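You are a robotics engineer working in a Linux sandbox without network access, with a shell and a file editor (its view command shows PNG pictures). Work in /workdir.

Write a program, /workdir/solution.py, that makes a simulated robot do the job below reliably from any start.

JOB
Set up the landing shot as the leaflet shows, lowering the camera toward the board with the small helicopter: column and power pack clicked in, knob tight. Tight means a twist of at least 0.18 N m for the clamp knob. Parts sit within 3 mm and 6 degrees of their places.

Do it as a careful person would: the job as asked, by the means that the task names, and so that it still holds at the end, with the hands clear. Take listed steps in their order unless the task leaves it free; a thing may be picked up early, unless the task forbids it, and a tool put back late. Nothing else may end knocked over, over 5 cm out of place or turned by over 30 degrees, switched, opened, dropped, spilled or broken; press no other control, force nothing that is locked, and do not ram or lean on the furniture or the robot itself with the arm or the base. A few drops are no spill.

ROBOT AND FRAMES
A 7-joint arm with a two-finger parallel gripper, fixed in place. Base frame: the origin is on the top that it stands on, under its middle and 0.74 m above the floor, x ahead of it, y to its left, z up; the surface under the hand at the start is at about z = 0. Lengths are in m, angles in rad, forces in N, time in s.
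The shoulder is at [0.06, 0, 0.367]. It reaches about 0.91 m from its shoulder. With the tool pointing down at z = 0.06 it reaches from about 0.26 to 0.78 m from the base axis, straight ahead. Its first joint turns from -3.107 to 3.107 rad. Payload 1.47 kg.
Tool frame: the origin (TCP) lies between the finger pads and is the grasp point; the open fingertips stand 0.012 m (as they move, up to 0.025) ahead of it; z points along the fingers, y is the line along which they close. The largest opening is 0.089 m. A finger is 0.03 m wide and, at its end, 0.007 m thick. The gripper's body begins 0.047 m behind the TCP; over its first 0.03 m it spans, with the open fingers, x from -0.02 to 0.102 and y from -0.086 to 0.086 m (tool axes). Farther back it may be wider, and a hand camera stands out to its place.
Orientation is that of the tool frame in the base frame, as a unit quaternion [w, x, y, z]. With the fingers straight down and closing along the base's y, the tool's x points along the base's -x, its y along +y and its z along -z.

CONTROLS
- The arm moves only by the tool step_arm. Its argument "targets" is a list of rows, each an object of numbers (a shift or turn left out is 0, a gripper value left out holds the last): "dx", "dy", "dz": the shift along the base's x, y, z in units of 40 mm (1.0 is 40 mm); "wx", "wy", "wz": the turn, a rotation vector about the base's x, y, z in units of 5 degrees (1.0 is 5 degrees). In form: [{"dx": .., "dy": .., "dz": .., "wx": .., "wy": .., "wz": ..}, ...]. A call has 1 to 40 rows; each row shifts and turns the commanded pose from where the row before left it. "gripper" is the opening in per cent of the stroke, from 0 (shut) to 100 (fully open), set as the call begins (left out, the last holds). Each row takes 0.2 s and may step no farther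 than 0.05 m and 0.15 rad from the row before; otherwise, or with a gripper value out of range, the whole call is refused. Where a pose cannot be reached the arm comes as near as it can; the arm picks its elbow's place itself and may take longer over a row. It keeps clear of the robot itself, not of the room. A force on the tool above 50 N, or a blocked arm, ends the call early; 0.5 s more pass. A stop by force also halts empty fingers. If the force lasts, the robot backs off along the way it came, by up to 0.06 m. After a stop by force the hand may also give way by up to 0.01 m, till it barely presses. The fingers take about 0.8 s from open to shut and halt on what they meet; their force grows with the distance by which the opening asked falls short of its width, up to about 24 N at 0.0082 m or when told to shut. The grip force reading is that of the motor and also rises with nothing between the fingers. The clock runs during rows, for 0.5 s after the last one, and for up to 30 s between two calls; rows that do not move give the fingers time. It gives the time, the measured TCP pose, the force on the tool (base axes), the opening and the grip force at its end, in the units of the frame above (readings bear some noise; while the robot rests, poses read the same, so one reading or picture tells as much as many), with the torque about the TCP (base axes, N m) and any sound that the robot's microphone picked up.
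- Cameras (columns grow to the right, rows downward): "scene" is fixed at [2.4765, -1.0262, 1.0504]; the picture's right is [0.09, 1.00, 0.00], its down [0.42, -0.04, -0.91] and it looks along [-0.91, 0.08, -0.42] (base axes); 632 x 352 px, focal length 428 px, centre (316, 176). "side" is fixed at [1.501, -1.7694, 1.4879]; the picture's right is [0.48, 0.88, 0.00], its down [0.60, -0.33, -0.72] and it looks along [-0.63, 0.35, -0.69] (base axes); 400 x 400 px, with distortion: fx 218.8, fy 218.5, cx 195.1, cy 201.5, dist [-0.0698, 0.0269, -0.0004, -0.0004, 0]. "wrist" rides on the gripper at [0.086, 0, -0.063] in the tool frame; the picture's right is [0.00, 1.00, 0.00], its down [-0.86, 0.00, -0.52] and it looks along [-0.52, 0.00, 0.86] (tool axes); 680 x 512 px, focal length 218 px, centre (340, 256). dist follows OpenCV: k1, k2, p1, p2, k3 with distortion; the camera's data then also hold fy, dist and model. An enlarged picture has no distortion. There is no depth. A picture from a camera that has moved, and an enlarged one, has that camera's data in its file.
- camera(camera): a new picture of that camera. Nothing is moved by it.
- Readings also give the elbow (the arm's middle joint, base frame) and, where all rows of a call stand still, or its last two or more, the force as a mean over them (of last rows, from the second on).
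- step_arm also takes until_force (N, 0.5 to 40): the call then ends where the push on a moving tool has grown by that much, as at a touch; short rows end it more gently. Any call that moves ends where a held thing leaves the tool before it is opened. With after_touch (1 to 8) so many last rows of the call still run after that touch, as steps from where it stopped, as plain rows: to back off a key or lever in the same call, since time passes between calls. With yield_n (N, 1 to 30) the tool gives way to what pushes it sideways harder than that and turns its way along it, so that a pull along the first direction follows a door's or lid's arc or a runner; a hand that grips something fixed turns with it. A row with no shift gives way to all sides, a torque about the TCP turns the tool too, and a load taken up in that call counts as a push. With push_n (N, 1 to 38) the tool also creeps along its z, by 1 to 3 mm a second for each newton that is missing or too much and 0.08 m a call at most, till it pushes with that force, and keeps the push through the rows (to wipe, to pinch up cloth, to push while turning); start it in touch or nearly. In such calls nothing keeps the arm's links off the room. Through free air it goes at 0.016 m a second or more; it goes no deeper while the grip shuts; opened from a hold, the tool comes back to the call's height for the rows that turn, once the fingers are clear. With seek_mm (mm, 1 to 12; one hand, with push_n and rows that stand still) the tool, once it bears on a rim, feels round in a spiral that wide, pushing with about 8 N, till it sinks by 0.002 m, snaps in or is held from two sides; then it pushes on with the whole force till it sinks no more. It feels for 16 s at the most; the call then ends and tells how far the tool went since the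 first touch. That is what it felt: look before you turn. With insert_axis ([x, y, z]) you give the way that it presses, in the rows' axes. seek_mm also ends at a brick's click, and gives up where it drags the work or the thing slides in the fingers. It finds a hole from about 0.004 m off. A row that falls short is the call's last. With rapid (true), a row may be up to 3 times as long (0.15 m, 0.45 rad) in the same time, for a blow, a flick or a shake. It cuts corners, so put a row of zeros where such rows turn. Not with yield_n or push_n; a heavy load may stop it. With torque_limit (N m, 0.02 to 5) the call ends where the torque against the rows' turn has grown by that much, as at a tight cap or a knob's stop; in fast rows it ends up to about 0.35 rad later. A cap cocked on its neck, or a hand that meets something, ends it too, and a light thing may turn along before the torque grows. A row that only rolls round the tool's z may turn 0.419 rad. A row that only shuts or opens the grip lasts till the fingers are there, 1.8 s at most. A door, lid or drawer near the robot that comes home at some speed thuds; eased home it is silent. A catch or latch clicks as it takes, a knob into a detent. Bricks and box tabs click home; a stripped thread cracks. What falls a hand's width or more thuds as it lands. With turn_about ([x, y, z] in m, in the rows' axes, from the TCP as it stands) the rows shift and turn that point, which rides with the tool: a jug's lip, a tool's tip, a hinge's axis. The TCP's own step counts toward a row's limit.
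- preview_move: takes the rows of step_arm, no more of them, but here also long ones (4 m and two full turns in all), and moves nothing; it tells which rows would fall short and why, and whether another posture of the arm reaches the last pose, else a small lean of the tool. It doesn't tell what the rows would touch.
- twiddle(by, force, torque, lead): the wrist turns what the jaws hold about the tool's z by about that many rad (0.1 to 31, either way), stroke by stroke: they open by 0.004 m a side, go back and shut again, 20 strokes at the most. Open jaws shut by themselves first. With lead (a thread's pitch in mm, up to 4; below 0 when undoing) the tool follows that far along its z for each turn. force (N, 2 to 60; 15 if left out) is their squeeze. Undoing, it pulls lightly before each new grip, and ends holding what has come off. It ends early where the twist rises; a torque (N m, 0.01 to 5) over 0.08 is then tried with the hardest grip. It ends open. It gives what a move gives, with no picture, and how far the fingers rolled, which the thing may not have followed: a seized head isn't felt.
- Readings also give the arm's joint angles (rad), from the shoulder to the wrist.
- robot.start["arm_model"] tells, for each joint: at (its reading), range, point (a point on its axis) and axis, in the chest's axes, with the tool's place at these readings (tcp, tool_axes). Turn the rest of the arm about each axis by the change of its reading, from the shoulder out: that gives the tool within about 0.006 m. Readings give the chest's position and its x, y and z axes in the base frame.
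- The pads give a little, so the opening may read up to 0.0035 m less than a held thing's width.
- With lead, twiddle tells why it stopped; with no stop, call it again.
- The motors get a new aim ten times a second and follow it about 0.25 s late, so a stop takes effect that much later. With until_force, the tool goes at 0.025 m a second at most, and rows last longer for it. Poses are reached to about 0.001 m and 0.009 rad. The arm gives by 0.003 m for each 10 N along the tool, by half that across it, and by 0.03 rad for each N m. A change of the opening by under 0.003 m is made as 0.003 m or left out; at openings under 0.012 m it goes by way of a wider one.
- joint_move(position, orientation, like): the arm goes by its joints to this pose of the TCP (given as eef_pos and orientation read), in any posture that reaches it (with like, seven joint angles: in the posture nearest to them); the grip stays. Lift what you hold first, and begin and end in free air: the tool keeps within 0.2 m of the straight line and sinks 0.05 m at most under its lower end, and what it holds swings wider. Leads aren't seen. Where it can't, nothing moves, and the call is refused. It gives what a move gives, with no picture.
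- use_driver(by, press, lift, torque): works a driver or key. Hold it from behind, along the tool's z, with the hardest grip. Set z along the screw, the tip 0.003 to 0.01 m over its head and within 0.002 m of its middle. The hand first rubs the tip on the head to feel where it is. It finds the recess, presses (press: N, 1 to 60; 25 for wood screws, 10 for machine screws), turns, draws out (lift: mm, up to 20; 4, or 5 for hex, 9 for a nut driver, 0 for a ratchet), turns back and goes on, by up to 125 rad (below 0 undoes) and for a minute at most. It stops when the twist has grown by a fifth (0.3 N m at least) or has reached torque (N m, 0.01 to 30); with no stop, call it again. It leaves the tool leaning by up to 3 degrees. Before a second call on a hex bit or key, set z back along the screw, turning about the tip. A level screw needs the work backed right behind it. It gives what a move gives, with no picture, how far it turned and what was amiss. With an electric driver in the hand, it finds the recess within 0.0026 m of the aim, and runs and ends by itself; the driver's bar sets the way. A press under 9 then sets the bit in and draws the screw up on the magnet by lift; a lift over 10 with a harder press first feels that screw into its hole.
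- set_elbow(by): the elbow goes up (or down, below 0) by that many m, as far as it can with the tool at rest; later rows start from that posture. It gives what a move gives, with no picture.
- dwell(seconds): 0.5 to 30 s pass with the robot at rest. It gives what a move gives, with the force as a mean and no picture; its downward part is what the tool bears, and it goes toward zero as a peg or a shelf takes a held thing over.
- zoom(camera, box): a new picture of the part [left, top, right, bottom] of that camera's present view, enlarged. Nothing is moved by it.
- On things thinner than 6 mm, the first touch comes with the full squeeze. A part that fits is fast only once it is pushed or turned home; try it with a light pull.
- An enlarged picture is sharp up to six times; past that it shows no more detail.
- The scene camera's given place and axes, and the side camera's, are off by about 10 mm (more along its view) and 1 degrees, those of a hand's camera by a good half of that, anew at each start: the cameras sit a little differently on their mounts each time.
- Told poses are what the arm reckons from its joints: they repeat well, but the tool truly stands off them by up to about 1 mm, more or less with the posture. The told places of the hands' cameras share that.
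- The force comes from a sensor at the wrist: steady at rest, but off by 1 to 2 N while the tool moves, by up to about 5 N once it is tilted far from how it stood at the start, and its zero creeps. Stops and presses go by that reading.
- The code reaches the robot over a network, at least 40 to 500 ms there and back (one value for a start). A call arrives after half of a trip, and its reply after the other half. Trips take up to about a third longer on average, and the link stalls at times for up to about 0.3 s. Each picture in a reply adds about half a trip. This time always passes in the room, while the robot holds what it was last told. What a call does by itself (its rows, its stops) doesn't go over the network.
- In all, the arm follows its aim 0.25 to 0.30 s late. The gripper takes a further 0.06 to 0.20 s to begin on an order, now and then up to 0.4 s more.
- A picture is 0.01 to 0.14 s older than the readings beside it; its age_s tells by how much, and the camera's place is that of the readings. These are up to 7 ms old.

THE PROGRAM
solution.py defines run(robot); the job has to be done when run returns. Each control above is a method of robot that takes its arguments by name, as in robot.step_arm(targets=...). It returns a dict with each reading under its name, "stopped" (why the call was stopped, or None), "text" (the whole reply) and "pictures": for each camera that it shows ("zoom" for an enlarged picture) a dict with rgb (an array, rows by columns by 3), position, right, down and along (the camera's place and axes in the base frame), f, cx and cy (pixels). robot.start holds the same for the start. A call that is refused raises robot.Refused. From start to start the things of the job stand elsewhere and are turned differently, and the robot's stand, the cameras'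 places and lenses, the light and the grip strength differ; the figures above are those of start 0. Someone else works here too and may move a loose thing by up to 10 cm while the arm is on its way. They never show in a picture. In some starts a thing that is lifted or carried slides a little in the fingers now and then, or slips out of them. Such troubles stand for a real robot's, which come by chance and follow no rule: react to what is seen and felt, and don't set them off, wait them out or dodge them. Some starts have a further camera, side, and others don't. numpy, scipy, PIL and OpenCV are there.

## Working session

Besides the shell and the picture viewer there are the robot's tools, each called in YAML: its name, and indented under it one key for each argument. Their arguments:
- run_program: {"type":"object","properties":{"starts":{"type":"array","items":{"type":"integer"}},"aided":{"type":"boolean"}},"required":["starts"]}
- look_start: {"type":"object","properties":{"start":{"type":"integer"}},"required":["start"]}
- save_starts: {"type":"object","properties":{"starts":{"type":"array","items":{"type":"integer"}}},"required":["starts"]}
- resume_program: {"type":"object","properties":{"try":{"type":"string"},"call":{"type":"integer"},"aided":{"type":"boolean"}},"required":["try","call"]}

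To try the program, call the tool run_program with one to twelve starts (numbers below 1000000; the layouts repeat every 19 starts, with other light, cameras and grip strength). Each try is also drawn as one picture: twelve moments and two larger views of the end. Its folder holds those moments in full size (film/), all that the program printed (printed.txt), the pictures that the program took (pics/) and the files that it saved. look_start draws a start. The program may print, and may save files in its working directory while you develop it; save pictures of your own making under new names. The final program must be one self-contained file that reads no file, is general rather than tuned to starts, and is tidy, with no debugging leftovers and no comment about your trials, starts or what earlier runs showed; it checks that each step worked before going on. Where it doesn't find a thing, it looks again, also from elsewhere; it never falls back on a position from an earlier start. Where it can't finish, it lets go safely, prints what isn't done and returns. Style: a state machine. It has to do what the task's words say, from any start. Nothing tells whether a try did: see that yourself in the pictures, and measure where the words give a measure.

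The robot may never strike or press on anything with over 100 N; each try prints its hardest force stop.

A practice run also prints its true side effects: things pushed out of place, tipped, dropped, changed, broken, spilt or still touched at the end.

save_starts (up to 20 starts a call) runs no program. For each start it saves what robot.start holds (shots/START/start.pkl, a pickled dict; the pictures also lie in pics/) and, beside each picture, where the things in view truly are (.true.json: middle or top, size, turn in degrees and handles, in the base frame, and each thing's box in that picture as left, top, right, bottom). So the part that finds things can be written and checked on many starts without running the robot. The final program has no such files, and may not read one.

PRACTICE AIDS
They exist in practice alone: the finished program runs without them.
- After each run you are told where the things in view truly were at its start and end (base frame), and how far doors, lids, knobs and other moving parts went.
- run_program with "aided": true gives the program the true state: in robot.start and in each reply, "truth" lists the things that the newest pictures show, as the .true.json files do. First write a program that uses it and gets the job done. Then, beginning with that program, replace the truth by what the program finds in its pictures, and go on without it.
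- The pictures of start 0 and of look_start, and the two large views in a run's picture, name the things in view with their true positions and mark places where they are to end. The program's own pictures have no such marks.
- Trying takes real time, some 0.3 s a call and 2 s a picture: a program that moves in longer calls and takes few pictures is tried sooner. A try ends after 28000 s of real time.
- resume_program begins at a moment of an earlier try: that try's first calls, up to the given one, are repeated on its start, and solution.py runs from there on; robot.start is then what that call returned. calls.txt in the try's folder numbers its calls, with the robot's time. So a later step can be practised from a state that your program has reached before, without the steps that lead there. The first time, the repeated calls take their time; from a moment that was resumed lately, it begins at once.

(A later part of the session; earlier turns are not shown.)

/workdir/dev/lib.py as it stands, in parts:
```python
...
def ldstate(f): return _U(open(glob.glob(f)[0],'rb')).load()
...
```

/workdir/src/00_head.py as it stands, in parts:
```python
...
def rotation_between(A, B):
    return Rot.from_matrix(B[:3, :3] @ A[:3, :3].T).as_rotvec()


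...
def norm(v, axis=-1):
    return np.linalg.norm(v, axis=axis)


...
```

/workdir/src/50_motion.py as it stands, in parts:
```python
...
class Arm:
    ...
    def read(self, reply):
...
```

```bash
cd /workdir; cat dev/lib.py | head -60; cat src/50_motion.py | sed -n 1,140p
```

```text
import glob as _g
for _f in sorted(_g.glob('/workdir/src/*.py')): exec(compile(open(_f).read(),_f,'exec'))
import pickle, json, glob, time, sys, os
np.set_printoptions(precision=4,suppress=True,linewidth=200)
def show(name,rgb): cv2.imwrite(name,np.ascontiguousarray(rgb[...,::-1]))
def draw(view, bodies, others=(), im=None, col=(255,0,255)):
    im=view.rgb.copy() if im is None else im
    for shape,T in bodies:
        idx=view.visible_edges(shape,T,[b for b in list(bodies)+list(others) if b[0] is not shape])
        for u,v in view.project(apply(T,shape.points[idx])):
            cv2.circle(im,(int(u*16),int(v*16)),int(16*.8),col,-1,cv2.LINE_AA,4)
    return im
def label(im,s):
    im=np.ascontiguousarray(im); cv2.putText(im,str(s),(4,22),0,.7,(0,0,0),4); cv2.putText(im,str(s),(4,22),0,.7,(255,255,0),2); return im
def grid(ims,cols,sc=1,name='/workdir/pics/m.png'):
    ims=[cv2.resize(i,None,fx=sc,fy=sc,interpolation=cv2.INTER_AREA) for i in ims]
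    while len(ims)%cols: ims.append(ims[0]*0)
    show(name,np.vstack([np.hstack(ims[i:i+cols]) for i in range(0,len(ims),cols)]))
def start_of(s): return pickle.load(open(f'/workdir/shots/{s}/start.pkl','rb'))
def truth_of(s):
    T={}
    for f in glob.glob(f'/workdir/shots/{s}/pics/*.true.json'):
        for t in json.load(open(f))['things']: T[t['name']]=t
    return T
class FakeRobot:
    def __init__(s,st): s.start=st
def ldv(f,mount=None):
    p=pickle.load(open(f,'rb')); p['rgb']=cv2.imdecode(p['png'],1)
    v=View(p,p['tool'],p['mount'] if mount is None else mount,p['width']); v.p=p
    tr=p.get('truth') or []
    if isinstance(tr,dict): tr=tr['things']
    v.truth={t['name']:t for t in tr}
    return v
NAMES={'black boulder':BLACK_BOULDER,'white boulder':WHITE_BOULDER,'small helicopter':HELICOPTER,'column':COLUMN,'camera bracket':BRACKET,'clamp knob':KNOB,'ring lamp':LAMP,'descent camera':CAMERA,'power pack':PACK}
def true_pose(t):
    p=NAMES[t['name']]; R=turn(0,0,np.radians(t['yaw']))
    if t['tilt']>45: R=R@(turn(0,np.radians(t['tilt']),0) if p is COLUMN else turn(-np.radians(t['tilt']),0,0))
    mid=p.shape.middle*[1,1,1] if 'boulder' not in p.name else np.array([0,0,.015])
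    return frame(R,t['centre'])@shift(*-mid)
class _U(pickle.Unpickler):
    def persistent_load(s,n): return next(p for p in PARTS if p.name==n)
def ldstate(f): return _U(open(glob.glob(f)[0],'rb')).load()
def ldv2(f):
    p=pickle.load(open(glob.glob(f)[0],'rb')); p['rgb']=cv2.imdecode(p['png'],1)
    v=View(p,p['tool'],p['mount'],p['width'],p['tone']); v.truth={NAMES[t['name']]:t for t in p['truth']}; v.name=os.path.basename(f)[:-4]; return v

# -------------------------------------------------------------- kinematics
class Kinematics:
    """Forward and inverse kinematics for many poses at once, from the robot's own arm model."""

    def __init__(self, start):
        model, chest = start['arm_model'], np.array(start['chest position'])
        self.at = np.array(model['at'])
        self.lo, self.hi = np.array(model['range']).T
        self.point, self.axis = np.array(model['point']) + chest, unit(np.array(model['axis']))
        self.tool = frame(Rot.from_matrix(np.array(model['tool_axes']).T).as_matrix(), model['tcp'] + chest)
        self.cross = np.cross(np.eye(3), self.axis[:, None])
        self.bends = np.linspace(3.1, 0.42, 60)
        span = self.forward(np.outer(self.bends, np.eye(7)[3]))[1][:, 4] - self.point[1]
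        self.spans, self.leans = norm(span), np.arctan2(span[:, 0], span[:, 2])

    def forward(self, q):
        """Tool poses, points on the joints' axes and those axes for rows of joint angles."""
        d = np.atleast_2d(q) - self.at
        R, t = np.broadcast_to(np.eye(3), (len(d), 3, 3)), np.zeros((len(d), 3))
        points, axes = np.empty((2, len(d), 7, 3))
        sin, versine = np.sin(d)[..., None, None], 1 - np.cos(d)[..., None, None]
        for j, K in enumerate(self.cross):
            points[:, j], axes[:, j] = R @ self.point[j] + t, R @ self.axis[j]
            R = R @ (np.eye(3) + sin[:, j] * K + versine[:, j] * (K @ K))
            t = points[:, j] - R @ self.point[j]
        T = np.tile(np.eye(4), (len(d), 1, 1))
        T[:, :3, :3], T[:, :3, 3] = R, t
        return T @ self.tool, points, axes

    def inverse(self, goals, q, rounds=20, margin=0.06):
        """Damped least squares from the seeds q; gives the angles and which rows reached their goal."""
        lo, hi = self.lo + margin, self.hi - margin
        q = np.clip(np.atleast_2d(q), lo, hi)
        goals, live = np.broadcast_to(goals, (len(q), 4, 4)), np.arange(len(q))
        for _ in range(rounds):
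            T, points, axes = self.forward(q[live])
            spin = Rot.from_matrix(goals[live, :3, :3] @ T[:, :3, :3].transpose(0, 2, 1)).as_rotvec()
            miss = np.hstack([goals[live, :3, 3] - T[:, :3, 3], 0.3 * spin])
            J = np.concatenate([np.cross(axes, T[:, None, :3, 3] - points), 0.3 * axes], 2).transpose(0, 2, 1)
            off = norm(miss) > 2e-4
            live, miss, J = live[off], miss[off], J[off]
            if not len(live):
                break
            size = norm(miss)[:, None]
            miss, damping = miss * np.minimum(1, 0.12 / size), (1e-5 + 0.02 * np.minimum(size, 0.1))[..., None]
            for _ in range(2):
                Jt = J.transpose(0, 2, 1)
                dq = (Jt @ np.linalg.solve(J @ Jt + damping * np.eye(6), miss[..., None]))[..., 0]
                J = J * ~(((q[live] <= lo) & (dq < 0)) | ((q[live] >= hi) & (dq > 0)))[:, None]
            q[live] = np.clip(q[live] + dq, lo, hi)
        return q, ~np.isin(np.arange(len(q)), live)

    def seeds(self, goals):
        """For each goal, rough postures with the elbow up or to a side and the wrist either way."""
        out = []
        span = apply(goals, (0, 0, -0.247)) - self.point[1]
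        reach = np.hypot(span[:, 0], span[:, 1])
        span[:, :2] *= (1 - 0.04 / np.maximum(reach, 0.08))[:, None]
        for swing in (0, 0.7, -0.7):
            q = np.zeros((len(goals), 7))
            q[:, 2], q[:, 3] = swing, np.interp(norm(span), self.spans, self.bends)
            q[:, 1] = np.arctan2(norm(span[:, :2]), span[:, 2]) - np.interp(norm(span), self.spans, self.leans)
            wrist = self.forward(q)[1][:, 4] - self.point[1]
            q[:, 0] = np.arctan2(span[:, 1], span[:, 0]) - np.arctan2(wrist[:, 1], wrist[:, 0])
            M = self.forward(q)[0][:, :3, :3].transpose(0, 2, 1) @ goals[:, :3, :3]
            for way in (1, -1):
                q[:, 4] = np.arctan2(-way * M[:, 1, 2], -way * M[:, 0, 2])
                q[:, 5] = way * np.arccos(np.clip(M[:, 2, 2], -1, 1))
                q[:, 6] = np.arctan2(-way * M[:, 2, 1], way * M[:, 2, 0])
                out.append(q.copy())
        return np.stack(out, 1)

    def strain(self, q):
        """How awkward postures are: near the joints' ends, stretched out or with the elbow swung aside."""
        room = np.minimum(q - self.lo, self.hi - q)
        return ((np.maximum(0, 1 - room / 0.45) ** 2).sum(-1) + np.maximum(0, 1.1 - q[..., 3])
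                + 0.15 * np.abs(q[..., 2]) + 0.05 * np.abs(q[..., 4]) + 0.3 * (q[..., 5] < 0.25))


# ---------------------------------------------------------------- planning
def clearance(spheres, boxes):
    """The least gap between each set of spheres (..., n, 4) and the boxes, up to 0.05."""
    points, radii = spheres[..., :3].reshape(-1, 3), spheres[..., 3].ravel()
    gap = np.full(len(points), 0.05)
    for T, half, rounded in boxes:
        span = np.abs(T[:3, :3]) @ half + 0.05
        near = np.nonzero(np.abs(points[:, 0] - T[0, 3]) - radii < span[0])[0]
        near = near[(np.abs(points[near, 1:] - T[1:3, 3]) - radii[near, None] < span[1:]).all(1)]
        if len(near):
            local = np.abs((points[near] - T[:3, 3]) @ T[:3, :3])
            out = np.column_stack([norm(local[:, :2]) - half[0], local[:, 2] - half[2]]) if rounded else local - half
            gap[near] = np.minimum(gap[near], norm(np.maximum(out, 0)) + np.minimum(out.max(1), 0) - radii[near])
    return gap.reshape(spheres.shape[:-1]).min(-1)


def lowest(T, spheres):
    """The height of the lowest point of spheres that ride on one pose or on each of a stack of poses."""
    return (T[..., 2, :3] @ spheres[:, :3].T - spheres[:, 3]).min(-1) + T[..., 2, 3]


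def placed(T, boxes):
    return [(T @ pose, half, rounded) for pose, half, rounded in boxes]


def carried(T, spheres):
    """Spheres (n, 4) carried by one pose or by each of a stack of poses."""
    centres = apply(T, spheres[:, :3])
    return np.concatenate([centres, np.broadcast_to(spheres[:, 3:], centres.shape[:-1] + (1,))], -1)


class Planner:
    """Finds clear postures and clear ways between them."""

    def __init__(self, start):
        self.kin = Kinematics(start)
        self.random = np.random.default_rng(0)

    def gaps(self, q, boxes, load=None):
        """For rows of joint angles, the least gap of the arm's links and of the spheres riding on the tool."""
        T, points, axes = self.kin.forward(q)
        shoulder, elbow, wrist, flange = points[:, 1], points[:, 3], points[:, 4], T[:, :3, 3] - 0.247 * T[:, :3, 2]
        links = [(wrist - s * axes[:, 4], r) for s, r in ((0, 0.062), (0.07, 0.068), (0.15, 0.066), (0.23, 0.066))]
        links += [(wrist + s * axes[:, 5], 0.052) for s in (-0.04, 0.04)]
        links += [((wrist + flange) / 2, 0.056), (elbow, 0.1), (elbow / 2 + (wrist - 0.23 * axes[:, 4]) / 2, 0.075)]
        spheres = np.stack([np.column_stack([centre, np.full(len(T), r)]) for centre, r in links], 1)
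        gap = np.minimum(clearance(spheres, boxes), (spheres[..., 2] - spheres[..., 3]).min(1))
        if load is not None:
            spheres = carried(T, load)
            gap = np.minimum(gap, clearance(spheres, boxes))
            for share in (0.3, 0.65, 1):
                upper_arm = shoulder + share * (elbow - shoulder)
                gap = np.minimum(gap, (norm(spheres[..., :3] - upper_arm[:, None]) - spheres[..., 3]).min(1) - 0.085)
        return gap

    def postures(self, tracks, boxes, near=None):
        """For each track of tool poses (n, k, 4, 4), the best posture at its first pose from which the
        arm follows all of it with its links clear, and that posture's cost (infinite without one)."""
        seeds = self.kin.seeds(tracks[:, -1])
        if near is not None:
```

```bash
cd /workdir; cat dev/mk.sh dev/build.sh; ls dev; grep -n "seek" -A3 runs/037_start129/calls.txt | cut -c1-400 | head -30
```

```text
#!/bin/bash
# mk.sh [stop-state|-] [state pickle] [extra.py]
cd /workdir; rm -f /tmp/opt.py; touch /tmp/opt.py
[ -n "$1" ] && [ "$1" != - ] && echo "DEV['stop']='$1'" >> /tmp/opt.py
[ -n "$2" ] && [ "$2" != - ] && python -c "
import base64,zlib,os,sys
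f='$2'; print('DEV[\"resume\"]=(%r,%r)'%(os.path.basename(f)[:-3],base64.b64encode(zlib.compress(open(f,'rb').read())).decode()))" >> /tmp/opt.py
dev/build.sh dev/log.py /tmp/opt.py $3
#!/bin/bash
cd /workdir; cat src/*.py "$@" > solution.py; python -m py_compile solution.py && wc -l solution.py; rm -rf __pycache__
ba.py
ba2.py
base.py
boardpar.pkl
boardpar2.pkl
boulders0.pkl
boulders1.pkl
build.sh
carve.py
clip.py
clipped.pkl
dense_black.pkl
dense_white.pkl
devfit.py
devutil.py
e1.py
e2.py
e3.py
e4.py
e5.py
f1.py
f2.py
f3.py
f4.py
f5.py
keep.py
kin.py
layouts.pkl
layouts.py
ld.py
leafcheck.py
lib.py
log.py
mk.sh
mont.py
pm.py
sub.py
t1.py
t10.py
t11.py
t12.py
t13.py
t14.py
t15.py
t2.py
t3.py
t4.py
t5.py
t6.py
t7.py
t8.py
t9.py
tr.sh
vis.py
x_drop.py
```

```bash
cd /workdir; cat src/50_motion.py | sed -n 195,320p; cat dev/log.py
```

```text
            T = self.kin.forward(q)[0][0]
            aim, links = self.kin.inverse(shift(0, 0, height - lowest(T, load)) @ T, q)[0][0], []
            for tree in trees:
                nearest = sorted(tree, key=lambda node: norm((node[0] - aim) * weights))[:2]
                share, parent = max(((clear_share(node[0], aim), node) for node in nearest), key=lambda way: way[0])
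                if share == 1:
                    tree.append((aim, parent))
                    links.append(parent)
                elif share > 0.1 and attempt > 30:
                    tree.append((parent[0] + 0.7 * share * (aim - parent[0]), parent))
            if len(links) == 2:
                way = self.ancestry(links[0])[::-1] + [aim] + self.ancestry(links[1])
                short = [0]
                while short[-1] < len(way) - 1:
                    here = short[-1]
                    ahead = range(len(way) - 1, here + 1, -1)
                    short.append(next((k for k in ahead if clear_share(way[here], way[k]) == 1), here + 1))
                return [way[k] for k in short[1:]]
        return None

    @staticmethod
    def ancestry(node):
        return [node[0]] + (Planner.ancestry(node[1]) if node[1] is not None else [])


# --------------------------------------------------------------- the robot
ROW_KEYS, ROW_UNITS = ('dx', 'dy', 'dz', 'wx', 'wy', 'wz'), np.repeat([0.04, np.radians(5)], 3)


class Arm:
    """The robot's controls in terms of poses, and its latest readings."""

    def __init__(self, robot):
        self.robot, self.mount, self.tone, self.clicks = robot, CAMERA_IN_TOOL, None, 0
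        self.focal = None
        self.read(robot.start)

    def read(self, reply):
        w, x, y, z = reply['orientation']
        self.pose = frame(Rot.from_quat([x, y, z, w]).as_matrix(), reply['eef_pos'])
        self.q, self.width = np.array(reply['joint angles']), reply['width']
        self.force = np.array(reply.get('mean force', reply['contact_force']))
        self.stopped = reply['stopped']
        self.clicks += 'snap' in str(reply.get('heard'))
        self.aim = self.pose

    def call(self, control, **arguments):
        try:
            return getattr(self.robot, control)(**arguments)
        except self.robot.Refused as refusal:
            raise Refusal(str(refusal))

    @staticmethod
    def rows(move, spin, step):
        count = int(max(1, np.ceil(norm(move) / step), np.ceil(norm(spin) / 0.1)))
        return [dict(zip(ROW_KEYS, (np.r_[move, spin] / ROW_UNITS / count).tolist()))] * count

    def step(self, rows, **options):
        """Run rows, and keep track of the commanded pose, about which the tool's own scatters."""
        for first in range(0, len(rows), 40):
            aim, some = self.aim, rows[first:first + 40]
            self.read(self.call('step_arm', targets=some, **options))
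            if self.stopped:
                return False
            total = np.array([sum(row.get(key, 0) for row in some) for key in ROW_KEYS]) * ROW_UNITS
            aim = frame(turn(*total[3:]) @ aim[:3, :3], aim[:3, 3] + total[:3])
            miss = np.r_[self.pose[:3, 3] - aim[:3, 3], rotation_between(aim, self.pose)]
            if norm(miss[:3]) < 0.005 and 'push_n' not in options:
                miss *= 0.25 * total.any()
                self.aim = frame(turn(*miss[3:]) @ aim[:3, :3], aim[:3, 3] + miss[:3])
        return True

    def move_by(self, move, spin=(0, 0, 0), step=0.02, **options):
        """A straight move; tells whether it ran to its end."""
        return self.step(self.rows(move, spin, step), **options)

    def move_to(self, T, step=0.02, **options):
        return self.move_by(T[:3, 3] - self.aim[:3, 3], rotation_between(self.aim, T), step, **options)

    def go_to(self, T, step=0.02, **options):
        """A straight move through what should be free air."""
        if not self.move_to(T, step, **options):
            raise Trouble(f'the arm was stopped: {self.stopped}')

    def can_move_to(self, T):
        rows = self.rows(T[:3, 3] - self.pose[:3, 3], rotation_between(self.pose, T), 0.02)
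        return 'fall short' not in self.call('preview_move', targets=rows[:40])['text']

    def swing_to(self, T, q):
        x, y, z, w = Rot.from_matrix(T[:3, :3]).as_quat().tolist()
        self.read(self.call('joint_move', position=T[:3, 3].tolist(), orientation=[w, x, y, z], like=q.tolist()))
        if self.stopped:
            raise Trouble(f'the arm was stopped: {self.stopped}')
        self.aim = T

    def set_opening(self, width):
        if width == 0 or abs(width - self.width) > 0.002:
            self.step([{}], gripper=float(np.clip(100 * width / STROKE, 0, 100)))

    def rest(self):
        """Stand still for a moment; gives the mean force."""
        self.step([{}] * 3)
        return self.force

    def look(self, points=None, border=0.008):
        """A picture of the hand camera; with points, enlarged to them and a border round them."""
        if points is not None:
            local = apply(inv(self.pose @ self.mount), points)
            depth = np.maximum(local[:, 2:], 0.02)
            uv = self.focal * local[:, :2] / depth + (340, 256)
            low, high = (uv - self.focal * border / depth).min(0), (uv + self.focal * border / depth).max(0)
            half = max(57, *((high - low) / 2 * (1, 4 / 3))) * np.array([1, 0.753])
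            if half[0] < 310:
                middle = np.clip((low + high) / 2, half, (680, 512) - half)
                reply = self.call('zoom', camera='wrist', box=np.r_[middle - half, middle + half].astype(int).tolist())
                return View(reply['pictures']['zoom'], self.pose, self.mount, self.width, self.tone)
        view = View(self.call('camera', camera='wrist')['pictures']['wrist'], self.pose, self.mount, self.width)
        self.focal, self.tone = view.f, view.tone
        return view



# ---- dev logging
import pickle, time, functools, io, sys, traceback
np.set_printoptions(precision=1,suppress=True,linewidth=200)
DEV=dict(resume=None,stop=None,calls=0,t=0,truth={},n=0,state='')
NAMES={'black boulder':BLACK_BOULDER,'white boulder':WHITE_BOULDER,'small helicopter':HELICOPTER,'column':COLUMN,'camera bracket':BRACKET,'clamp knob':KNOB,'ring lamp':LAMP,'descent camera':CAMERA,'power pack':PACK}
_trace=open('trace.txt','w')
def log(*a): print(*a,file=_trace,flush=True)
def mm(v): return np.round(1000*np.asarray(v),1)
def dg(v): return np.round(np.degrees(v),1)
_call=Arm.call
def _c(self,control,**k):
    DEV['calls']+=1
    try: r=_call(self,control,**k)
    except Trouble as e: DEV['calls']-=1; log('   REFUSED',e,str(k)[:400],'from',self.q.tolist()); raise
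    if control=='joint_move': log('   #%d'%DEV['calls'],'swing',mm(r['eef_pos']),np.round(r['joint angles'],2).tolist(),'off',round(np.abs(np.array(r['joint angles'])-k['like']).max(),2))
    tr=r.get('truth')
    if tr:
        for t in (tr['things'] if isinstance(tr,dict) else tr):
            if t['name'] in NAMES: DEV['truth'][NAMES[t['name']]]=t
    if 'time_s' in r: DEV['t']=r['time_s']
    if 'eef_pos' in r and control not in('joint_move',) or r.get('stopped'):
        rows=k.get('targets',[]); tot=[40*sum(x.get(a,0) for x in rows) for a in('dx','dy','dz')]
        opt={a:(round(b,3) if isinstance(b,float) else b) for a,b in k.items() if a not in('targets','position','orientation','like')}
        known=('time_s','eef_pos','orientation','contact_force','ft_torque','width','finger_force','joint angles','elbow','chest','joints allow','mean force','truth','stops so far')
        extra=' | '.join(l for l in r['text'].split('\n') if not l.startswith(known))[:400].replace('the force on the tool changed by as much as was asked; the commanded pose now lies on the row\'s line, as far along as the tool got','touch')
        log('   #%d'%DEV['calls'],control,len(rows),np.array(tot),opt or '','->',mm(r['eef_pos']),'F',np.array(r.get('mean force',r['contact_force'])),'T',mm(r['ft_torque']),'w',mm(r['width']),extra)
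    return r
Arm.call=_c
def draw(view,bodies,others=()):
    im=view.rgb.copy()
    for shape,T in bodies:
        idx=view.visible_edges(shape,T,[b for b in list(bodies)+list(others) if b[0] is not shape])
        for u,v in view.project(apply(T,shape.points[idx])): cv2.circle(im,(int(u*16),int(v*16)),16,(255,0,255),-1,cv2.LINE_AA,4)
    return im
_look=Arm.look
def _l(self,*a,**k):
    v=_look(self,*a,**k); DEV['n']+=1; DEV['view']=v; DEV['drawn']=[]
    v.name='v%03d_%s'%(DEV['n'],DEV['state'])
    pickle.dump(dict(png=cv2.imencode('.jpg',v.rgb,[1,97])[1],f=v.f,cx=v.c[0]+.5,cy=v.c[1]+.5,tool=v.tool,mount=self.mount,width=self.width,tone=v.tone,truth=list(DEV['truth'].values())),open(v.name+'.pkl','wb'))
    return v
Arm.look=_l
def overlay(shape,T):
    v=DEV['view']; DEV['drawn'].append((shape,T)); cv2.imwrite(v.name+'.jpg',draw(v,DEV['drawn'])[...,::-1])
_fit=fit
def fit(*a,**k):
    r=_fit(*a,**k); DEV['fit']=r; DEV.setdefault('sup',[]).append(round(r[1],2)); return r
_locate=locate
def locate(part,*a,**k):
    T,r=_locate(part,*a,**k); t=DEV['truth'].get(part)
    log('  locate',DEV['view'].name,part.name,round(r,2),'' if T is None or not t else 'err %s %s'%(mm(apply(T,part.shape.middle)-t['centre']),dg(yaw_of(flat(0,0,-np.radians(t['yaw']))@T)) if t['tilt']<5 else 'tilt %d/%d'%(dg(np.arccos(np.clip(T[2,2],-1,1))),t['tilt'])))
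    if r>POSSIBLE: overlay(part.shape,T)
    return T,r
_mh=Spotter.measure_held
def _m(self,view,*a,**k):
    p=self.pilot; old=p.arm.pose@p.in_hand; DEV['sup']=[]
    try: r=_mh(self,view,*a,**k)
    finally:
        new=p.arm.pose@p.in_hand; t=DEV['truth'].get(p.held)
        log('  held',view.name,'sup',DEV['sup'][0],max(DEV['sup']),len(DEV['sup']),'change',mm(new[:3,3]-old[:3,3]),dg(rotation_between(old,new)),'' if not t else 'err %s %s'%(mm(apply(new,p.held.shape.middle)-t['centre']),dg(yaw_of(flat(0,0,-np.radians(t['yaw']))@new)) if t['tilt']<5 else ''))
        overlay(p.held.shape,new)
    return r
Spotter.measure_held=_m
_ms=Spotter.measure_seat
def _s(self,part,view,*a,**k):
    old=self.scene.home(part)
    try: r=_ms(self,part,view,*a,**k)
    finally: overlay(BOARD_CLOSE if part.bearer is None else part.bearer.shape,DEV['fit'][0])
    log('  seat',view.name,'sup',DEV['sup'][-1],'' if r is None else 'change %s %s'%(mm(r[:3,3]-old[:3,3]),dg(rotation_between(old,r))[2]))
    return r
Spotter.measure_seat=_s
_mp=Spotter.measure_placed
def _p(self,parts,*a,**k):
    DEV['sup']=[]; r=_mp(self,parts,*a,**k); sc=self.scene
    for p,s in zip(parts,DEV['sup'][-len(parts):]):
        t=DEV['truth'].get(p); T=sc.parts.get(p)
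        if T is None or p.bearer not in (None,*sc.parts): log('  placed',p.name,s,'LOST'); continue
        h=sc.home(p)
        log('  placed',p.name,s,'off',mm(T[:3,3]-h[:3,3]),dg(rotation_between(h,T)),'' if not t else 'err %s %s tilt %s'%(mm(apply(T,p.shape.middle)-t['centre']),dg(yaw_of(flat(0,0,-np.radians(t['yaw']))@T)),t['tilt']))
    if T is not None: overlay(p.shape,T)
    return r
Spotter.measure_placed=_p
_lo=Pilot.lower
def _lw(self,*a,**k):
    r=_lo(self,*a,**k); log('  left',mm(r)); return r
Pilot.lower=_lw
class _P(pickle.Pickler):
    def persistent_id(s,o): return o.name if isinstance(o,Part) else None
class _U(pickle.Unpickler):
    def persistent_load(s,n): return next(p for p in PARTS if p.name==n)
def _state(job):
    return dict(job={k:v for k,v in vars(job).items() if k not in('robot','scene','pilot','arm','spotter','grasps')},scene=vars(job.scene),
        pilot={k:v for k,v in vars(job.pilot).items() if k not in('arm','planner','scene')},arm=dict(mount=job.arm.mount,tone=job.arm.tone,focal=job.arm.focal,clicks=job.arm.clicks,q=job.arm.q,aim=job.arm.aim,pose=job.arm.pose,width=job.arm.width))
class Halt(BaseException): pass
def _wrap(f):
    @functools.wraps(f)
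    def g(job):
        part=job.part.name.replace(' ','-') if job.part else ''
        DEV['state']=f.__name__+'_'+part
        _P(open('s%03d_%s.pk'%(DEV['calls'],DEV['state']),'wb')).dump(_state(job))
        log('==',DEV['state'],'t',DEV['t'],'call',DEV['calls'],'cpu',round(time.process_time()))
        if DEV['stop'] and DEV['state'].startswith(DEV['stop']): raise Halt
        try: return f(job)
        except Trouble as e: log('  TROUBLE',e); raise
    return g
for _n in 'find_board calibrate find_leaflet survey choose approach pick carry set_down align seat click tighten press release check inspect recover give_up'.split():
    if hasattr(Job,_n): setattr(Job,_n,_wrap(getattr(Job,_n)))
def run(robot):
    job=Job(robot); state=job.find_board
    if DEV['resume']:
        name,data=DEV['resume']; import base64,zlib
        s=_U(io.BytesIO(zlib.decompress(base64.b64decode(data)))).load()
        vars(job).update(s['job']); vars(job.scene).update(s['scene']); vars(job.pilot).update(s['pilot']); vars(job.arm).update({k:v for k,v in s['arm'].items() if k not in('q','pose','width','aim') or k=='aim' and norm(v[:3,3]-job.arm.pose[:3,3])<.002})
        DEV['calls']=int(name[1:].split('_')[0]); state=getattr(job,'_'.join(name.split('_')[1:-1]))
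    try: job.run(state)
    except Halt: print('halted')
    except Exception: log(traceback.format_exc()); raise
    print('end t',DEV['t'],'calls',DEV['calls'],'cpu',round(time.process_time()),'troubles',job.troubles)
```

```bash
cd /workdir; cat > dev/t16.py <<'E'
exec(open('/workdir/dev/lib.py').read())
import re
for d in sorted(glob.glob('/workdir/runs/03[5-9]_start*')+glob.glob('/workdir/runs/04*_start*')):
    out=[]
    tr=open(d+'/trace.txt').read() if os.path.exists(d+'/trace.txt') else ''
    for name in ('camera','power-pack'):
        ss=sorted(glob.glob(d+f'/s*_seat_{name}.pk')); rs=sorted(glob.glob(d+f'/s*_release_{name}.pk'))
        if not ss or not rs: continue
        a,b=ldstate(ss[-1]),ldstate(rs[-1])
        out.append((name,a,b))
    if out:
        n,a,b=out[0]
        print(type(a), list(a.keys()) if isinstance(a,dict) else ''); break
E
python dev/t16.py
```

```text
<class 'dict'> ['job', 'scene', 'pilot', 'arm']
```

```bash
cd /workdir; cat > dev/t16.py <<'E'
exec(open('/workdir/dev/lib.py').read())
import re
for d in sorted(glob.glob('/workdir/runs/03[5-9]_start*')+glob.glob('/workdir/runs/04*_start*')):
    tr=open(d+'/trace.txt').read() if os.path.exists(d+'/trace.txt') else ''
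    line=os.path.basename(d)
    for name in ('camera','power-pack'):
        ss=sorted(glob.glob(d+f'/s*_seat_{name}.pk')); rs=sorted(glob.glob(d+f'/s*_release_{name}.pk'))
        if not ss or not rs: continue
        a,b=ldstate(ss[-1]),ldstate(rs[-1])
        seg=tr.split('== seat_'+name)[-1].split('==')[0]
        w=rotation_between(a['arm']['pose'],b['arm']['pose'])
        line+=' | %s seek %d left %s turn %s'%(name[:3],'seek_mm' in seg,re.findall(r'left (\S+)',seg)[0],np.round(np.degrees(w),1))
    line+=' || cam '+' '.join(x.split()[-1] for x in re.findall(r'placed camera \S+ off \[.*?\] \[(.*?)\]',tr))
    print(line)
E
python dev/t16.py
```

```text
035_start109 || cam 
035_start110 | cam seek 0 left -0.7 turn [ 0.  -0.   0.2] | pow seek 1 left 3.8 turn [ 0.2 -0.3  1.8] || cam -0.2 2.8
035_start111 | cam seek 1 left 26.8 turn [-0.3  0.1  2.9] | pow seek 1 left 2.3 turn [-0.7 -1.  -0.3] || cam 2.2
035_start112 | cam seek 0 left 0.6 turn [0. 0. 0.] | pow seek 1 left 2.3 turn [0.7 0.1 1. ] || cam -0.1 1.5
035_start113 | cam seek 0 left 0.2 turn [ 0.1 -0.1  0. ] | pow seek 1 left 3.8 turn [0.5 0.5 0.8] || cam 0.1 1.3
035_start114 | cam seek 0 left 0.6 turn [0.2 0.2 0. ] | pow seek 1 left 1.7 turn [1.6 0.2 1.6] || cam 0. 2.3
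035_start115 || cam 
035_start116 | cam seek 0 left -0.0 turn [-0.1  0.  -0. ] | pow seek 1 left 2.0 turn [ 0.3 -0.3  1.9] || cam 0.2 2.6
035_start117 | cam seek 0 left 1.5 turn [0. 0. 0.] | pow seek 1 left 1.2 turn [ 0.8 -0.3  0. ] || cam -0.1 1.5
035_start118 | cam seek 0 left 0.5 turn [0.1 0.1 0. ] | pow seek 1 left 1.0 turn [ 0.9 -0.2 -0.3] || cam -0.4 0.3
035_start119 | cam seek 0 left 1.0 turn [0. 0. 0.] | pow seek 1 left 2.7 turn [ 0.5 -0.5  1.2] || cam -0.3 1.3
035_start120 || cam 
036_start109 | cam seek 0 left 1.0 turn [-0.2  0.  -0. ] | pow seek 1 left 1.9 turn [-0.2 -0.5  0.7] || cam -0.2 1.4
036_start115 | cam seek 1 left 29.8 turn [-0.1  0.6 -0. ] | pow seek 1 left 2.3 turn [ 0.1 -1.1  0.1] || cam -0.3 -1.7
036_start119 | cam seek 0 left 1.1 turn [0. 0. 0.] | pow seek 1 left 1.1 turn [ 0.9 -0.8  0.7] || cam 0.1 2.1
036_start120 | cam seek 0 left -0.5 turn [-0.1  0.1 -0.1] | pow seek 1 left 1.6 turn [ 1.  -0.3 -0.9] || cam 0. 0.4
036_start121 | cam seek 0 left 0.9 turn [-0.1  0.1 -0. ] | pow seek 1 left 2.0 turn [0.7 0.1 1.1] || cam 0.3 2.9
036_start122 | cam seek 0 left 0.1 turn [-0.2 -0.2  0. ] | pow seek 1 left 1.3 turn [ 0.7 -0.4  2.3] || cam 0.2 3.8
036_start123 | cam seek 0 left 0.8 turn [-0.1 -0.1  0.2] | pow seek 1 left 2.3 turn [-0.6 -0.   0.1] || cam -0. 1.3
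036_start124 | cam seek 0 left -0.4 turn [-0.1  0.1  0. ] | pow seek 1 left 1.6 turn [ 1.1 -0.  -0.9] || cam 0. 0.4
036_start125 | cam seek 0 left 0.4 turn [-0.  -0.1 -0. ] | pow seek 1 left 3.0 turn [-0.9  0.6  0.8] || cam 0.4 1.8
036_start126 | cam seek 0 left 0.9 turn [-0.2  0.5 -0.1] | pow seek 1 left 2.9 turn [-1.4 -0.3  2.2] || cam 0.1 1.2
036_start127 | cam seek 0 left 0.5 turn [0.1 0.1 0. ] | pow seek 1 left 1.5 turn [ 0.7 -0.1  1.3] || cam -0.1 2.7
036_start128 | cam seek 0 left 1.3 turn [0. 0. 0.] | pow seek 1 left 0.7 turn [0.4 0.3 1.9] || cam 0.4 3.1
037_start129 | cam seek 1 left 28.6 turn [-1.1 -0.9  3.2] | pow seek 1 left 3.8 turn [ 0.3 -0.1  2.4] || cam 3.4 6.9
037_start130 | cam seek 0 left 0.7 turn [-0.2 -0.2  0.3] | pow seek 1 left 2.2 turn [ 0.1 -0.2 -0.5] || cam 0.1 0.8
037_start131 | cam seek 0 left 0.8 turn [0. 0. 0.] | pow seek 1 left 1.0 turn [ 0.1 -0.6  1.1] || cam 0. 2.6
037_start132 | cam seek 0 left -0.0 turn [-0.  -0.1  0. ] | pow seek 1 left 1.8 turn [ 0.8 -0.2 -1.3] || cam -0.2 0.1
037_start133 | cam seek 0 left 0.7 turn [0.1 0.1 0. ] | pow seek 1 left 1.5 turn [0.6 0.3 1. ] || cam 0.2 2.5
037_start134 | cam seek 0 left 1.0 turn [ 0.   0.1 -0. ] | pow seek 1 left 1.8 turn [ 0.4 -0.5  0.4] || cam -0.3 0.8
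037_start135 | cam seek 0 left 0.2 turn [-0.  -0.1 -0. ] | pow seek 1 left 2.1 turn [ 0.2 -0.9 -1.1] || cam 0.1 0.8
037_start136 | cam seek 0 left 0.3 turn [-0.   0.1  0. ] | pow seek 1 left 2.9 turn [0.9 0.1 1. ] || cam 0.2 1.9
037_start137 | cam seek 0 left 0.8 turn [-0.1 -0.1 -0. ] | pow seek 1 left 3.6 turn [ 0.9 -0.1  1.5] || cam 0. 1.9
037_start138 | cam seek 0 left 0.8 turn [-0.1  0.1 -0. ] | pow seek 1 left 1.9 turn [ 0.1 -0.4  0.1] || cam -0.1 2.
037_start154 | cam seek 0 left 0.9 turn [0.4 0.3 0.5] | pow seek 1 left 2.6 turn [ 0.7 -0.   1.2] || cam -0.1 1.9
037_start157 | cam seek 0 left 1.0 turn [-0.   0.1  0. ] | pow seek 1 left 1.2 turn [ 0.6 -0.2  1.4] || cam 0.1 2.3
```

```bash
cd /workdir; cat > dev/t17.py <<'E'
import glob,re,numpy as np,collections,sys
D=collections.defaultdict(list)
for d in sorted(sum((glob.glob('/workdir/runs/%s_start*/trace.txt'%p) for p in sys.argv[1:]),[])):
    tr=open(d).read()
    if '== inspect' not in tr: continue
    seg=tr.split('== inspect')[-1]
    for n,s,o,r in re.findall(r'placed (.*?) (\d\.\d+) off \[(.*?)\] \[(.*?)\]',seg):
        o=np.array(o.split(),float); r=np.array(r.split(),float)
        D[n].append((float(s),np.linalg.norm(o),np.linalg.norm(r),np.linalg.norm(o[:2])))
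for n,v in D.items():
    v=np.array(v); print(n,len(v),'sup min',np.sort(v[:,0])[:3],'off',np.sort(v[:,1])[-5:].round(1),'xy',np.sort(v[:,3])[-5:].round(1),'turn',np.sort(v[:,2])[-5:].round(1))
E
python dev/t17.py 033 034 035 036 037
```

```text
black boulder 33 sup min [0.71 0.75 0.75] off [1.5 1.6 1.6 1.6 1.7] xy [1.4 1.4 1.4 1.4 1.5] turn [1.3 1.3 1.8 2.1 2.6]
white boulder 33 sup min [0.51 0.51 0.52] off [1.4 1.4 1.4 1.5 1.6] xy [1.1 1.2 1.2 1.3 1.4] turn [2.2 2.3 2.6 2.9 4.3]
helicopter 33 sup min [0.58 0.62 0.64] off [1.  1.1 1.1 1.2 1.5] xy [0.9 0.9 1.  1.  1.4] turn [0.4 0.4 0.4 0.4 0.5]
column 33 sup min [0.55 0.61 0.7 ] off [1.2 1.3 1.3 1.3 1.4] xy [0.4 0.4 0.4 0.5 0.8] turn [0.5 0.5 0.7 0.8 1.7]
bracket 33 sup min [0.54 0.55 0.6 ] off [1.3 1.3 1.4 1.6 4.4] xy [1.1 1.1 1.3 1.5 3.8] turn [1.1 1.2 1.5 1.9 2.3]
knob 33 sup min [0.41 0.67 0.69] off [1.3 1.3 1.5 1.7 6.3] xy [1.1 1.2 1.2 1.7 4.3] turn [0.9 1.  1.1 2.  2.1]
lamp 33 sup min [0.65 0.65 0.7 ] off [2.2 2.4 2.5 2.7 4.4] xy [1.1 1.2 1.4 2.5 4.1] turn [0.8 0.8 0.8 0.9 2.1]
camera 32 sup min [0.58 0.58 0.59] off [1.  1.1 1.2 1.2 1.4] xy [0.9 0.9 1.1 1.1 1.3] turn [2.8 2.9 3.1 3.8 6.9]
power pack 32 sup min [0.66 0.66 0.68] off [1.9 1.9 2.  2.1 2.2] xy [0.9 1.  1.1 1.3 1.3] turn [1.3 1.4 1.4 1.8 1.9]
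```

```bash
cd /workdir; cat src/55_grasp.py; cat dev/sub.py
```

```text
# ------------------------------------------------------------------ grasps
BACK_OFF = shift(0, 0, -0.055)
CARRY_HEIGHT = 0.085
LEAST_SLACK = 0.008


def over(tools, spheres, rise=0., height=CARRY_HEIGHT):
    """The tool poses lifted by rise, and further till what rides on them is at this height."""
    lifted = np.array(tools)
    lifted[..., 2, 3] += np.maximum(rise, height - lowest(lifted, spheres))
    return lifted


def widest_opening(tool, width, boxes):
    """The roomiest opening round a part of this width with which the hand slides clear of the boxes."""
    for slack in (0.022, 0.016, 0.012):
        opening = min(width + slack, STROKE)
        if hand_gaps(tool[None], width, slack, boxes)[0] > 0.0025 and lowest(tool, hand_spheres(opening)) > 0.001:
            return opening
    return width + LEAST_SLACK


def hand_gaps(tools, width, slack, boxes):
    """How clear of the boxes the hand stays as it slides in to these poses with some slack, and shuts."""
    if len(tools) > 1000:
        return np.concatenate([hand_gaps(some, width, slack, boxes) for some in np.array_split(tools, 2)])
    gap = clearance(carried(tools, hand_spheres(width)), boxes)
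    for back in (0, 0.012, 0.03, 0.055):
        live = gap > 0
        spheres = carried(tools[live] @ shift(0, 0, -back), hand_spheres(min(width + slack, STROKE)))
        gap[live] = np.minimum(gap[live], clearance(spheres, boxes))
    return gap


class Grasps:
    """The ways to hold one part, as tool poses in its frame. A family shares a grip and an attitude."""

    def __init__(self, part, planner):
        self.part, self.planner, self.margin = part, planner, 0.0015
        self.shunned, self.used = [], []
        families = [family for grip in part.grips for family in self.families(grip) if len(family[0])]
        self.poses, self.widths, self.cost, self.depth, self.aside = map(np.concatenate, zip(*families))
        self.family = np.repeat(np.arange(len(families)), [len(family[0]) for family in families])
        self.aside += 2.5 * np.maximum(0, 0.5 - unit(apply(self.poses, CAMERA_IN_TOOL[:3, 3]))[:, 2])
        if part is KNOB:
            self.aside[(self.poses[:, 2, 2] > -0.999) | (norm(self.poses[:, :2, 3]) > 1e-4)] = np.inf

    def families(self, grip):
        part, centre, tip = self.part, grip.points.mean((0, 1)), fingertip(grip.width)
        down = -UP if abs(grip.axis[2]) < 0.99 else np.array([1., 0, 0])
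        z = unit(down - (down @ grip.axis) * grip.axis)
        upright = np.column_stack([np.cross(grip.axis, z), grip.axis, z])
        grid = np.array(list(itertools.product(np.arange(-12, 13) * 0.005, [0], np.arange(-24, 33) * 0.002)))
        flips = (0, np.pi) if part.folds == 1 or abs(grip.axis[2]) > 0.99 else (0,)
        hand = hand_spheres(grip.width)[PAD_SPHERES:]
        if part not in BOULDERS:
            hand = np.vstack([hand, hand_spheres(grip.width + 0.005)[:PAD_SPHERES]])
        for lean, flip in itertools.product(np.arange(24) * np.pi / 12, flips):
            R = upright @ turn(0, lean, 0) @ turn(0, 0, flip)
            spots = (grip.points - centre) @ R
            low, high = spots.min((0, 1)) - (0.015, 0, 0), spots.max((0, 1)) + (0.015, 0, 0.033)
            ends = grid[((grid > low) & (grid < high))[:, ::2].all(1)]
            aside, behind = (ends[:, None, None, k] - spots[..., k] for k in (0, 2))
            inside = np.minimum(0.015 - np.abs(aside), np.minimum(behind, 0.033 - behind)).min(2)
            held = np.clip(1 + (inside - grip.margin) / 0.003, 0, 1)
            cover = held.sum(1)
            good = np.nonzero((cover >= grip.share * cover.max()) & (held.max(1) == 1))[0]
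            contact = held[good] @ spots.mean(1) / cover[good, None]
            lever = norm((contact - (part.balance - centre) @ R)[:, ::2])
            cost = (0.8 * (1 - cover[good] / cover.max()) + part.weight * lever / 0.06
                    + 20 * np.abs(contact[:, 0] - ends[good, 0]) + 10 * np.abs(ends[good, 2] - contact[:, 2] - 0.012))
            poses = np.tile(frame(R), (len(good), 1, 1))
            poses[:, :3, 3] = centre + (ends[good] - (0, 0, tip)) @ R.T
            rows = [np.nonzero(ends[good, 2] == depth)[0] for depth in np.unique(ends[good, 2])]
            order = np.unique([row[k] for row in rows for k in (0, cost[row].argmin(), len(row) // 2, -1)])
            order = order[clearance(carried(poses[order], hand), part.boxes) > 0.002]
            off_axis = norm((centre + contact[order] @ R.T)[:, :2]) * (part.bearer is not None)
            makeshift = inside[good[order]].max(1) < grip.firm
            yield (poses[order], np.full(len(order), grip.width), cost[order] + grip.cost + 1.5 * makeshift,
                   ends[good[order], 2], np.where(makeshift, np.inf, 25 * off_axis))

    def only(self, pose, width):
        """The one grasp that the hand has."""
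        hold = copy.copy(self)
        hold.poses, hold.widths, hold.margin, hold.shunned = pose[None], np.array([width]), 0., []
        hold.cost, hold.depth, hold.aside, hold.family = np.zeros((4, 1), int)
        return hold

    def over_table(self, poses, rows=slice(None)):
        """Tool poses (grasp, pose) for the part at these poses, and their costs with only the table in the way."""
        tools, widths = poses @ self.poses[rows, None], self.widths[rows, None]
        lean = np.arccos(np.clip(-tools[..., 2, 2], -1, 1))
        cost = np.where(lean < 1.62, 0.7 * lean ** 2 + 2 * np.abs(tools[..., 2, 1]), np.inf)
        for width in np.unique(widths):
            live = np.nonzero((lean < 1.62) & (widths == width))
            height = np.minimum(*(lowest(tools[live], hand_spheres(width + slack)) for slack in (0, 0.02)))
            cost[live] += np.where(height > 0.8 * self.margin, np.maximum(0, 0.5 - height / 0.006), np.inf)
        return tools, cost

    def rate(self, poses, boxes, rise, wanted=True):
        """The cost of each wanted grasp (rows) with the part at each pose (columns); infinite where the hand
        or the arm can't slide in, shut and lift the part by rise."""
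        rows = np.nonzero(np.broadcast_to(wanted, len(self.poses)))[0]
        tools, cost = self.over_table(poses, rows)
        for width in np.unique(self.widths[rows]):
            i, j = np.nonzero(np.isfinite(cost) & (self.widths[rows, None] == width))
            gap = hand_gaps(tools[i, j], width, LEAST_SLACK, boxes)
            cost[i, j] += np.where(gap > self.margin, 1.5 * np.maximum(0, 1 - gap / 0.009) ** 2, np.inf)
        i, j = np.nonzero(np.isfinite(cost))
        tools, cost, i = tools[i, j], cost[i, j], rows[i]
        costs = np.full((len(self.poses), len(poses)), np.inf)
        if len(i):
            group = np.unique(self.family[i] * len(poses) + j, return_inverse=True)[1]
            order = np.lexsort((self.depth[i], group))
            first = np.searchsorted(group[order], np.arange(group.max() + 1))
            shallow, deep = order[first], order[np.r_[first[1:], len(order)] - 1]
            strain = self.postures(tools[deep], boxes, rise)[1][group]
            shallow = shallow[np.isinf(strain[shallow])]
            if len(shallow):
                strain[shallow] = self.postures(tools[shallow], boxes, rise)[1]
            for T in self.shunned:
                like = np.abs(tools[:, :3, :3] - T[:3, :3]).max((1, 2)) < 0.3
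                cost += 1.5 * (like & (norm(tools[:, :3, 3] - T[:3, 3]) < 0.06))
            costs[i, j] = cost + strain
        return costs

    def postures(self, tools, boxes, rise, order=1, near=None):
        """Postures and costs for sliding in to these tool poses and lifting, or in the opposite order."""
        backed, hand = tools @ BACK_OFF, hand_spheres(0.05)
        track = [over(backed, hand), backed, tools, over(tools, hand, rise)]
        return self.planner.postures(np.stack(track[::order], 1), boxes, near)

    def ways_down(self):
        """Poses in which to let go of the part on the table, from each of which it settles in one of its stances;
        for each that stance's index, and for each grasp (rows) and pose (columns) the best twin and its cost."""
        part, poses, settles, twins, costs = self.part, [], [], [], []
        for k, stance in enumerate(part.stances):
            for way, tilt in [(0, 0), *itertools.product(np.arange(8) * np.pi / 4, (0.3, 0.55))]:
                axis = turn(0, 0, way)[:, 0]
                if not tilt or part.rights_itself(turn(*(tilt + 0.1) * axis) @ stance[:3, :3], stance):
                    poses.append(part.set_on_table(turn(*tilt * axis) @ stance[:3, :3]))
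                    cost = self.over_table(poses[-1] @ part.twins)[1]
                    settles.append(k)
                    twins.append(cost.argmin(1).astype(np.int8))
                    costs.append((cost.min(1) + 5 * tilt).astype(np.float32))
        return poses, np.array(settles), np.transpose(twins), np.transpose(costs)

    def least_cost(self, scene):
        """The cost of the easiest grasp of the part where it lies."""
        part = self.part
        return (self.rate(scene.parts[part] @ part.twins, scene.boxes(part), 0.06).min(1) + self.cost).min()

    def plan(self, scene, early=False, regrasp=1.6):
        """The best grasp of the part, as its index and the part's twin that it is for, and the pose on the
        table at which to set the part down, if it is taken early or can't well be taken straight home."""
        part, then = self.part, scene.at_turn_of(self.part) if early else scene
        here, boxes = scene.parts[part], scene.boxes(part)
        pick = self.rate(here @ part.twins, boxes, 0.06)
        finish = self.rate(then.home(part) @ part.twins, then.boxes(part), part.depth + 0.03, np.isfinite(self.aside))
        finish = finish.min(1) + self.aside
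        _, settles, _, down = self.ways_down
        settled, after = np.searchsorted(settles, settles), self.cost + finish
        risk = 0.6 * (settles > 0) + 0.1 * settles
        for way in self.used:
            risk += 0.4 * (np.arange(len(settles)) == way) + 0.6 * (settles == settles[way]) * (settles > 0)
        for _ in range(3):
            by_table = down + np.float32(regrasp + risk + (down + np.float32(after)[:, None]).min(0)[settled])
            after = self.cost + np.minimum(finish, by_table.min(1))
        onward = np.column_stack([by_table, np.float32(finish + (np.inf if early else 0))])
        spots, in_the_way = scene.free_spots(part, here[:3, 3]), boxes + then.boxes(part) * early
        for attempt in itertools.count():
            total = pick.min(1) + self.cost + onward.min(1)
            best = total.argmin()
            if np.isinf(total[best]):
                raise Trouble(f'no way to grasp the {part.name}')
            twin, way = pick[best].argmin(), onward[best].argmin()
            family = np.nonzero(self.family == self.family[best])[0]
            tools = here @ part.twins[twin] @ self.poses[family]
            for farther in (0, 0.004):
                tools[:, :2, 3] += farther * unit(tools[:, :2, 3])
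                pick[family[np.isinf(self.postures(tools, boxes, 0.06)[1])], twin] = np.inf
            if np.isfinite(pick[best, twin]):
                if way == len(settles):
                    return best, part.twins[twin], None
                stage = self.stage(best, way, settled[way], after, in_the_way, spots)
                if stage is not None:
                    self.used.append(way)
                    return best, part.twins[twin], stage
                onward[family if attempt < 20 else slice(None), way] = np.inf

    def stage(self, grasp, way, settled, after, boxes, spots):
        """Where the part is best let go from a grasp in one of the ways down, to be taken anew once it has settled."""
        (rests, _, twin_for, down), twins, best = self.ways_down, self.part.twins, (np.inf, None)
        useful = down[:, settled] + after < (down[:, settled] + after).min() + 0.7
        for rank, spot in enumerate(spots):
            places = np.array([flat(*spot[:2], yaw) for yaw in np.arange(12) * np.pi / 6])
            poses = places @ rests[way] @ twins[twin_for[grasp, way]]
            put = self.rate(poses, boxes, 0.06, np.arange(len(after)) == grasp)[grasp]
            take = [self.rate(places @ rests[settled] @ twins[k], boxes, 0.06, useful & (twin_for[:, settled] == k))
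                    for k in np.unique(twin_for[useful, settled])]
            body = clearance(carried(poses, self.part.spheres), boxes)
            cost = put + (np.min(take, 0) + after[:, None]).min(0) + 0.2 * rank
            cost += np.where(body > 0.012, -10 * body, np.inf)
            if cost.min() < best[0]:
                best = (cost.min(), poses[cost.argmin()])
        return best[1]
def sub(f,a,b,n=1):
    f='/workdir/src/'+f if not f.startswith('/') else f
    s=open(f).read(); assert s.count(a)==n,(f,a,s.count(a)); open(f,'w').write(s.replace(a,b))
```

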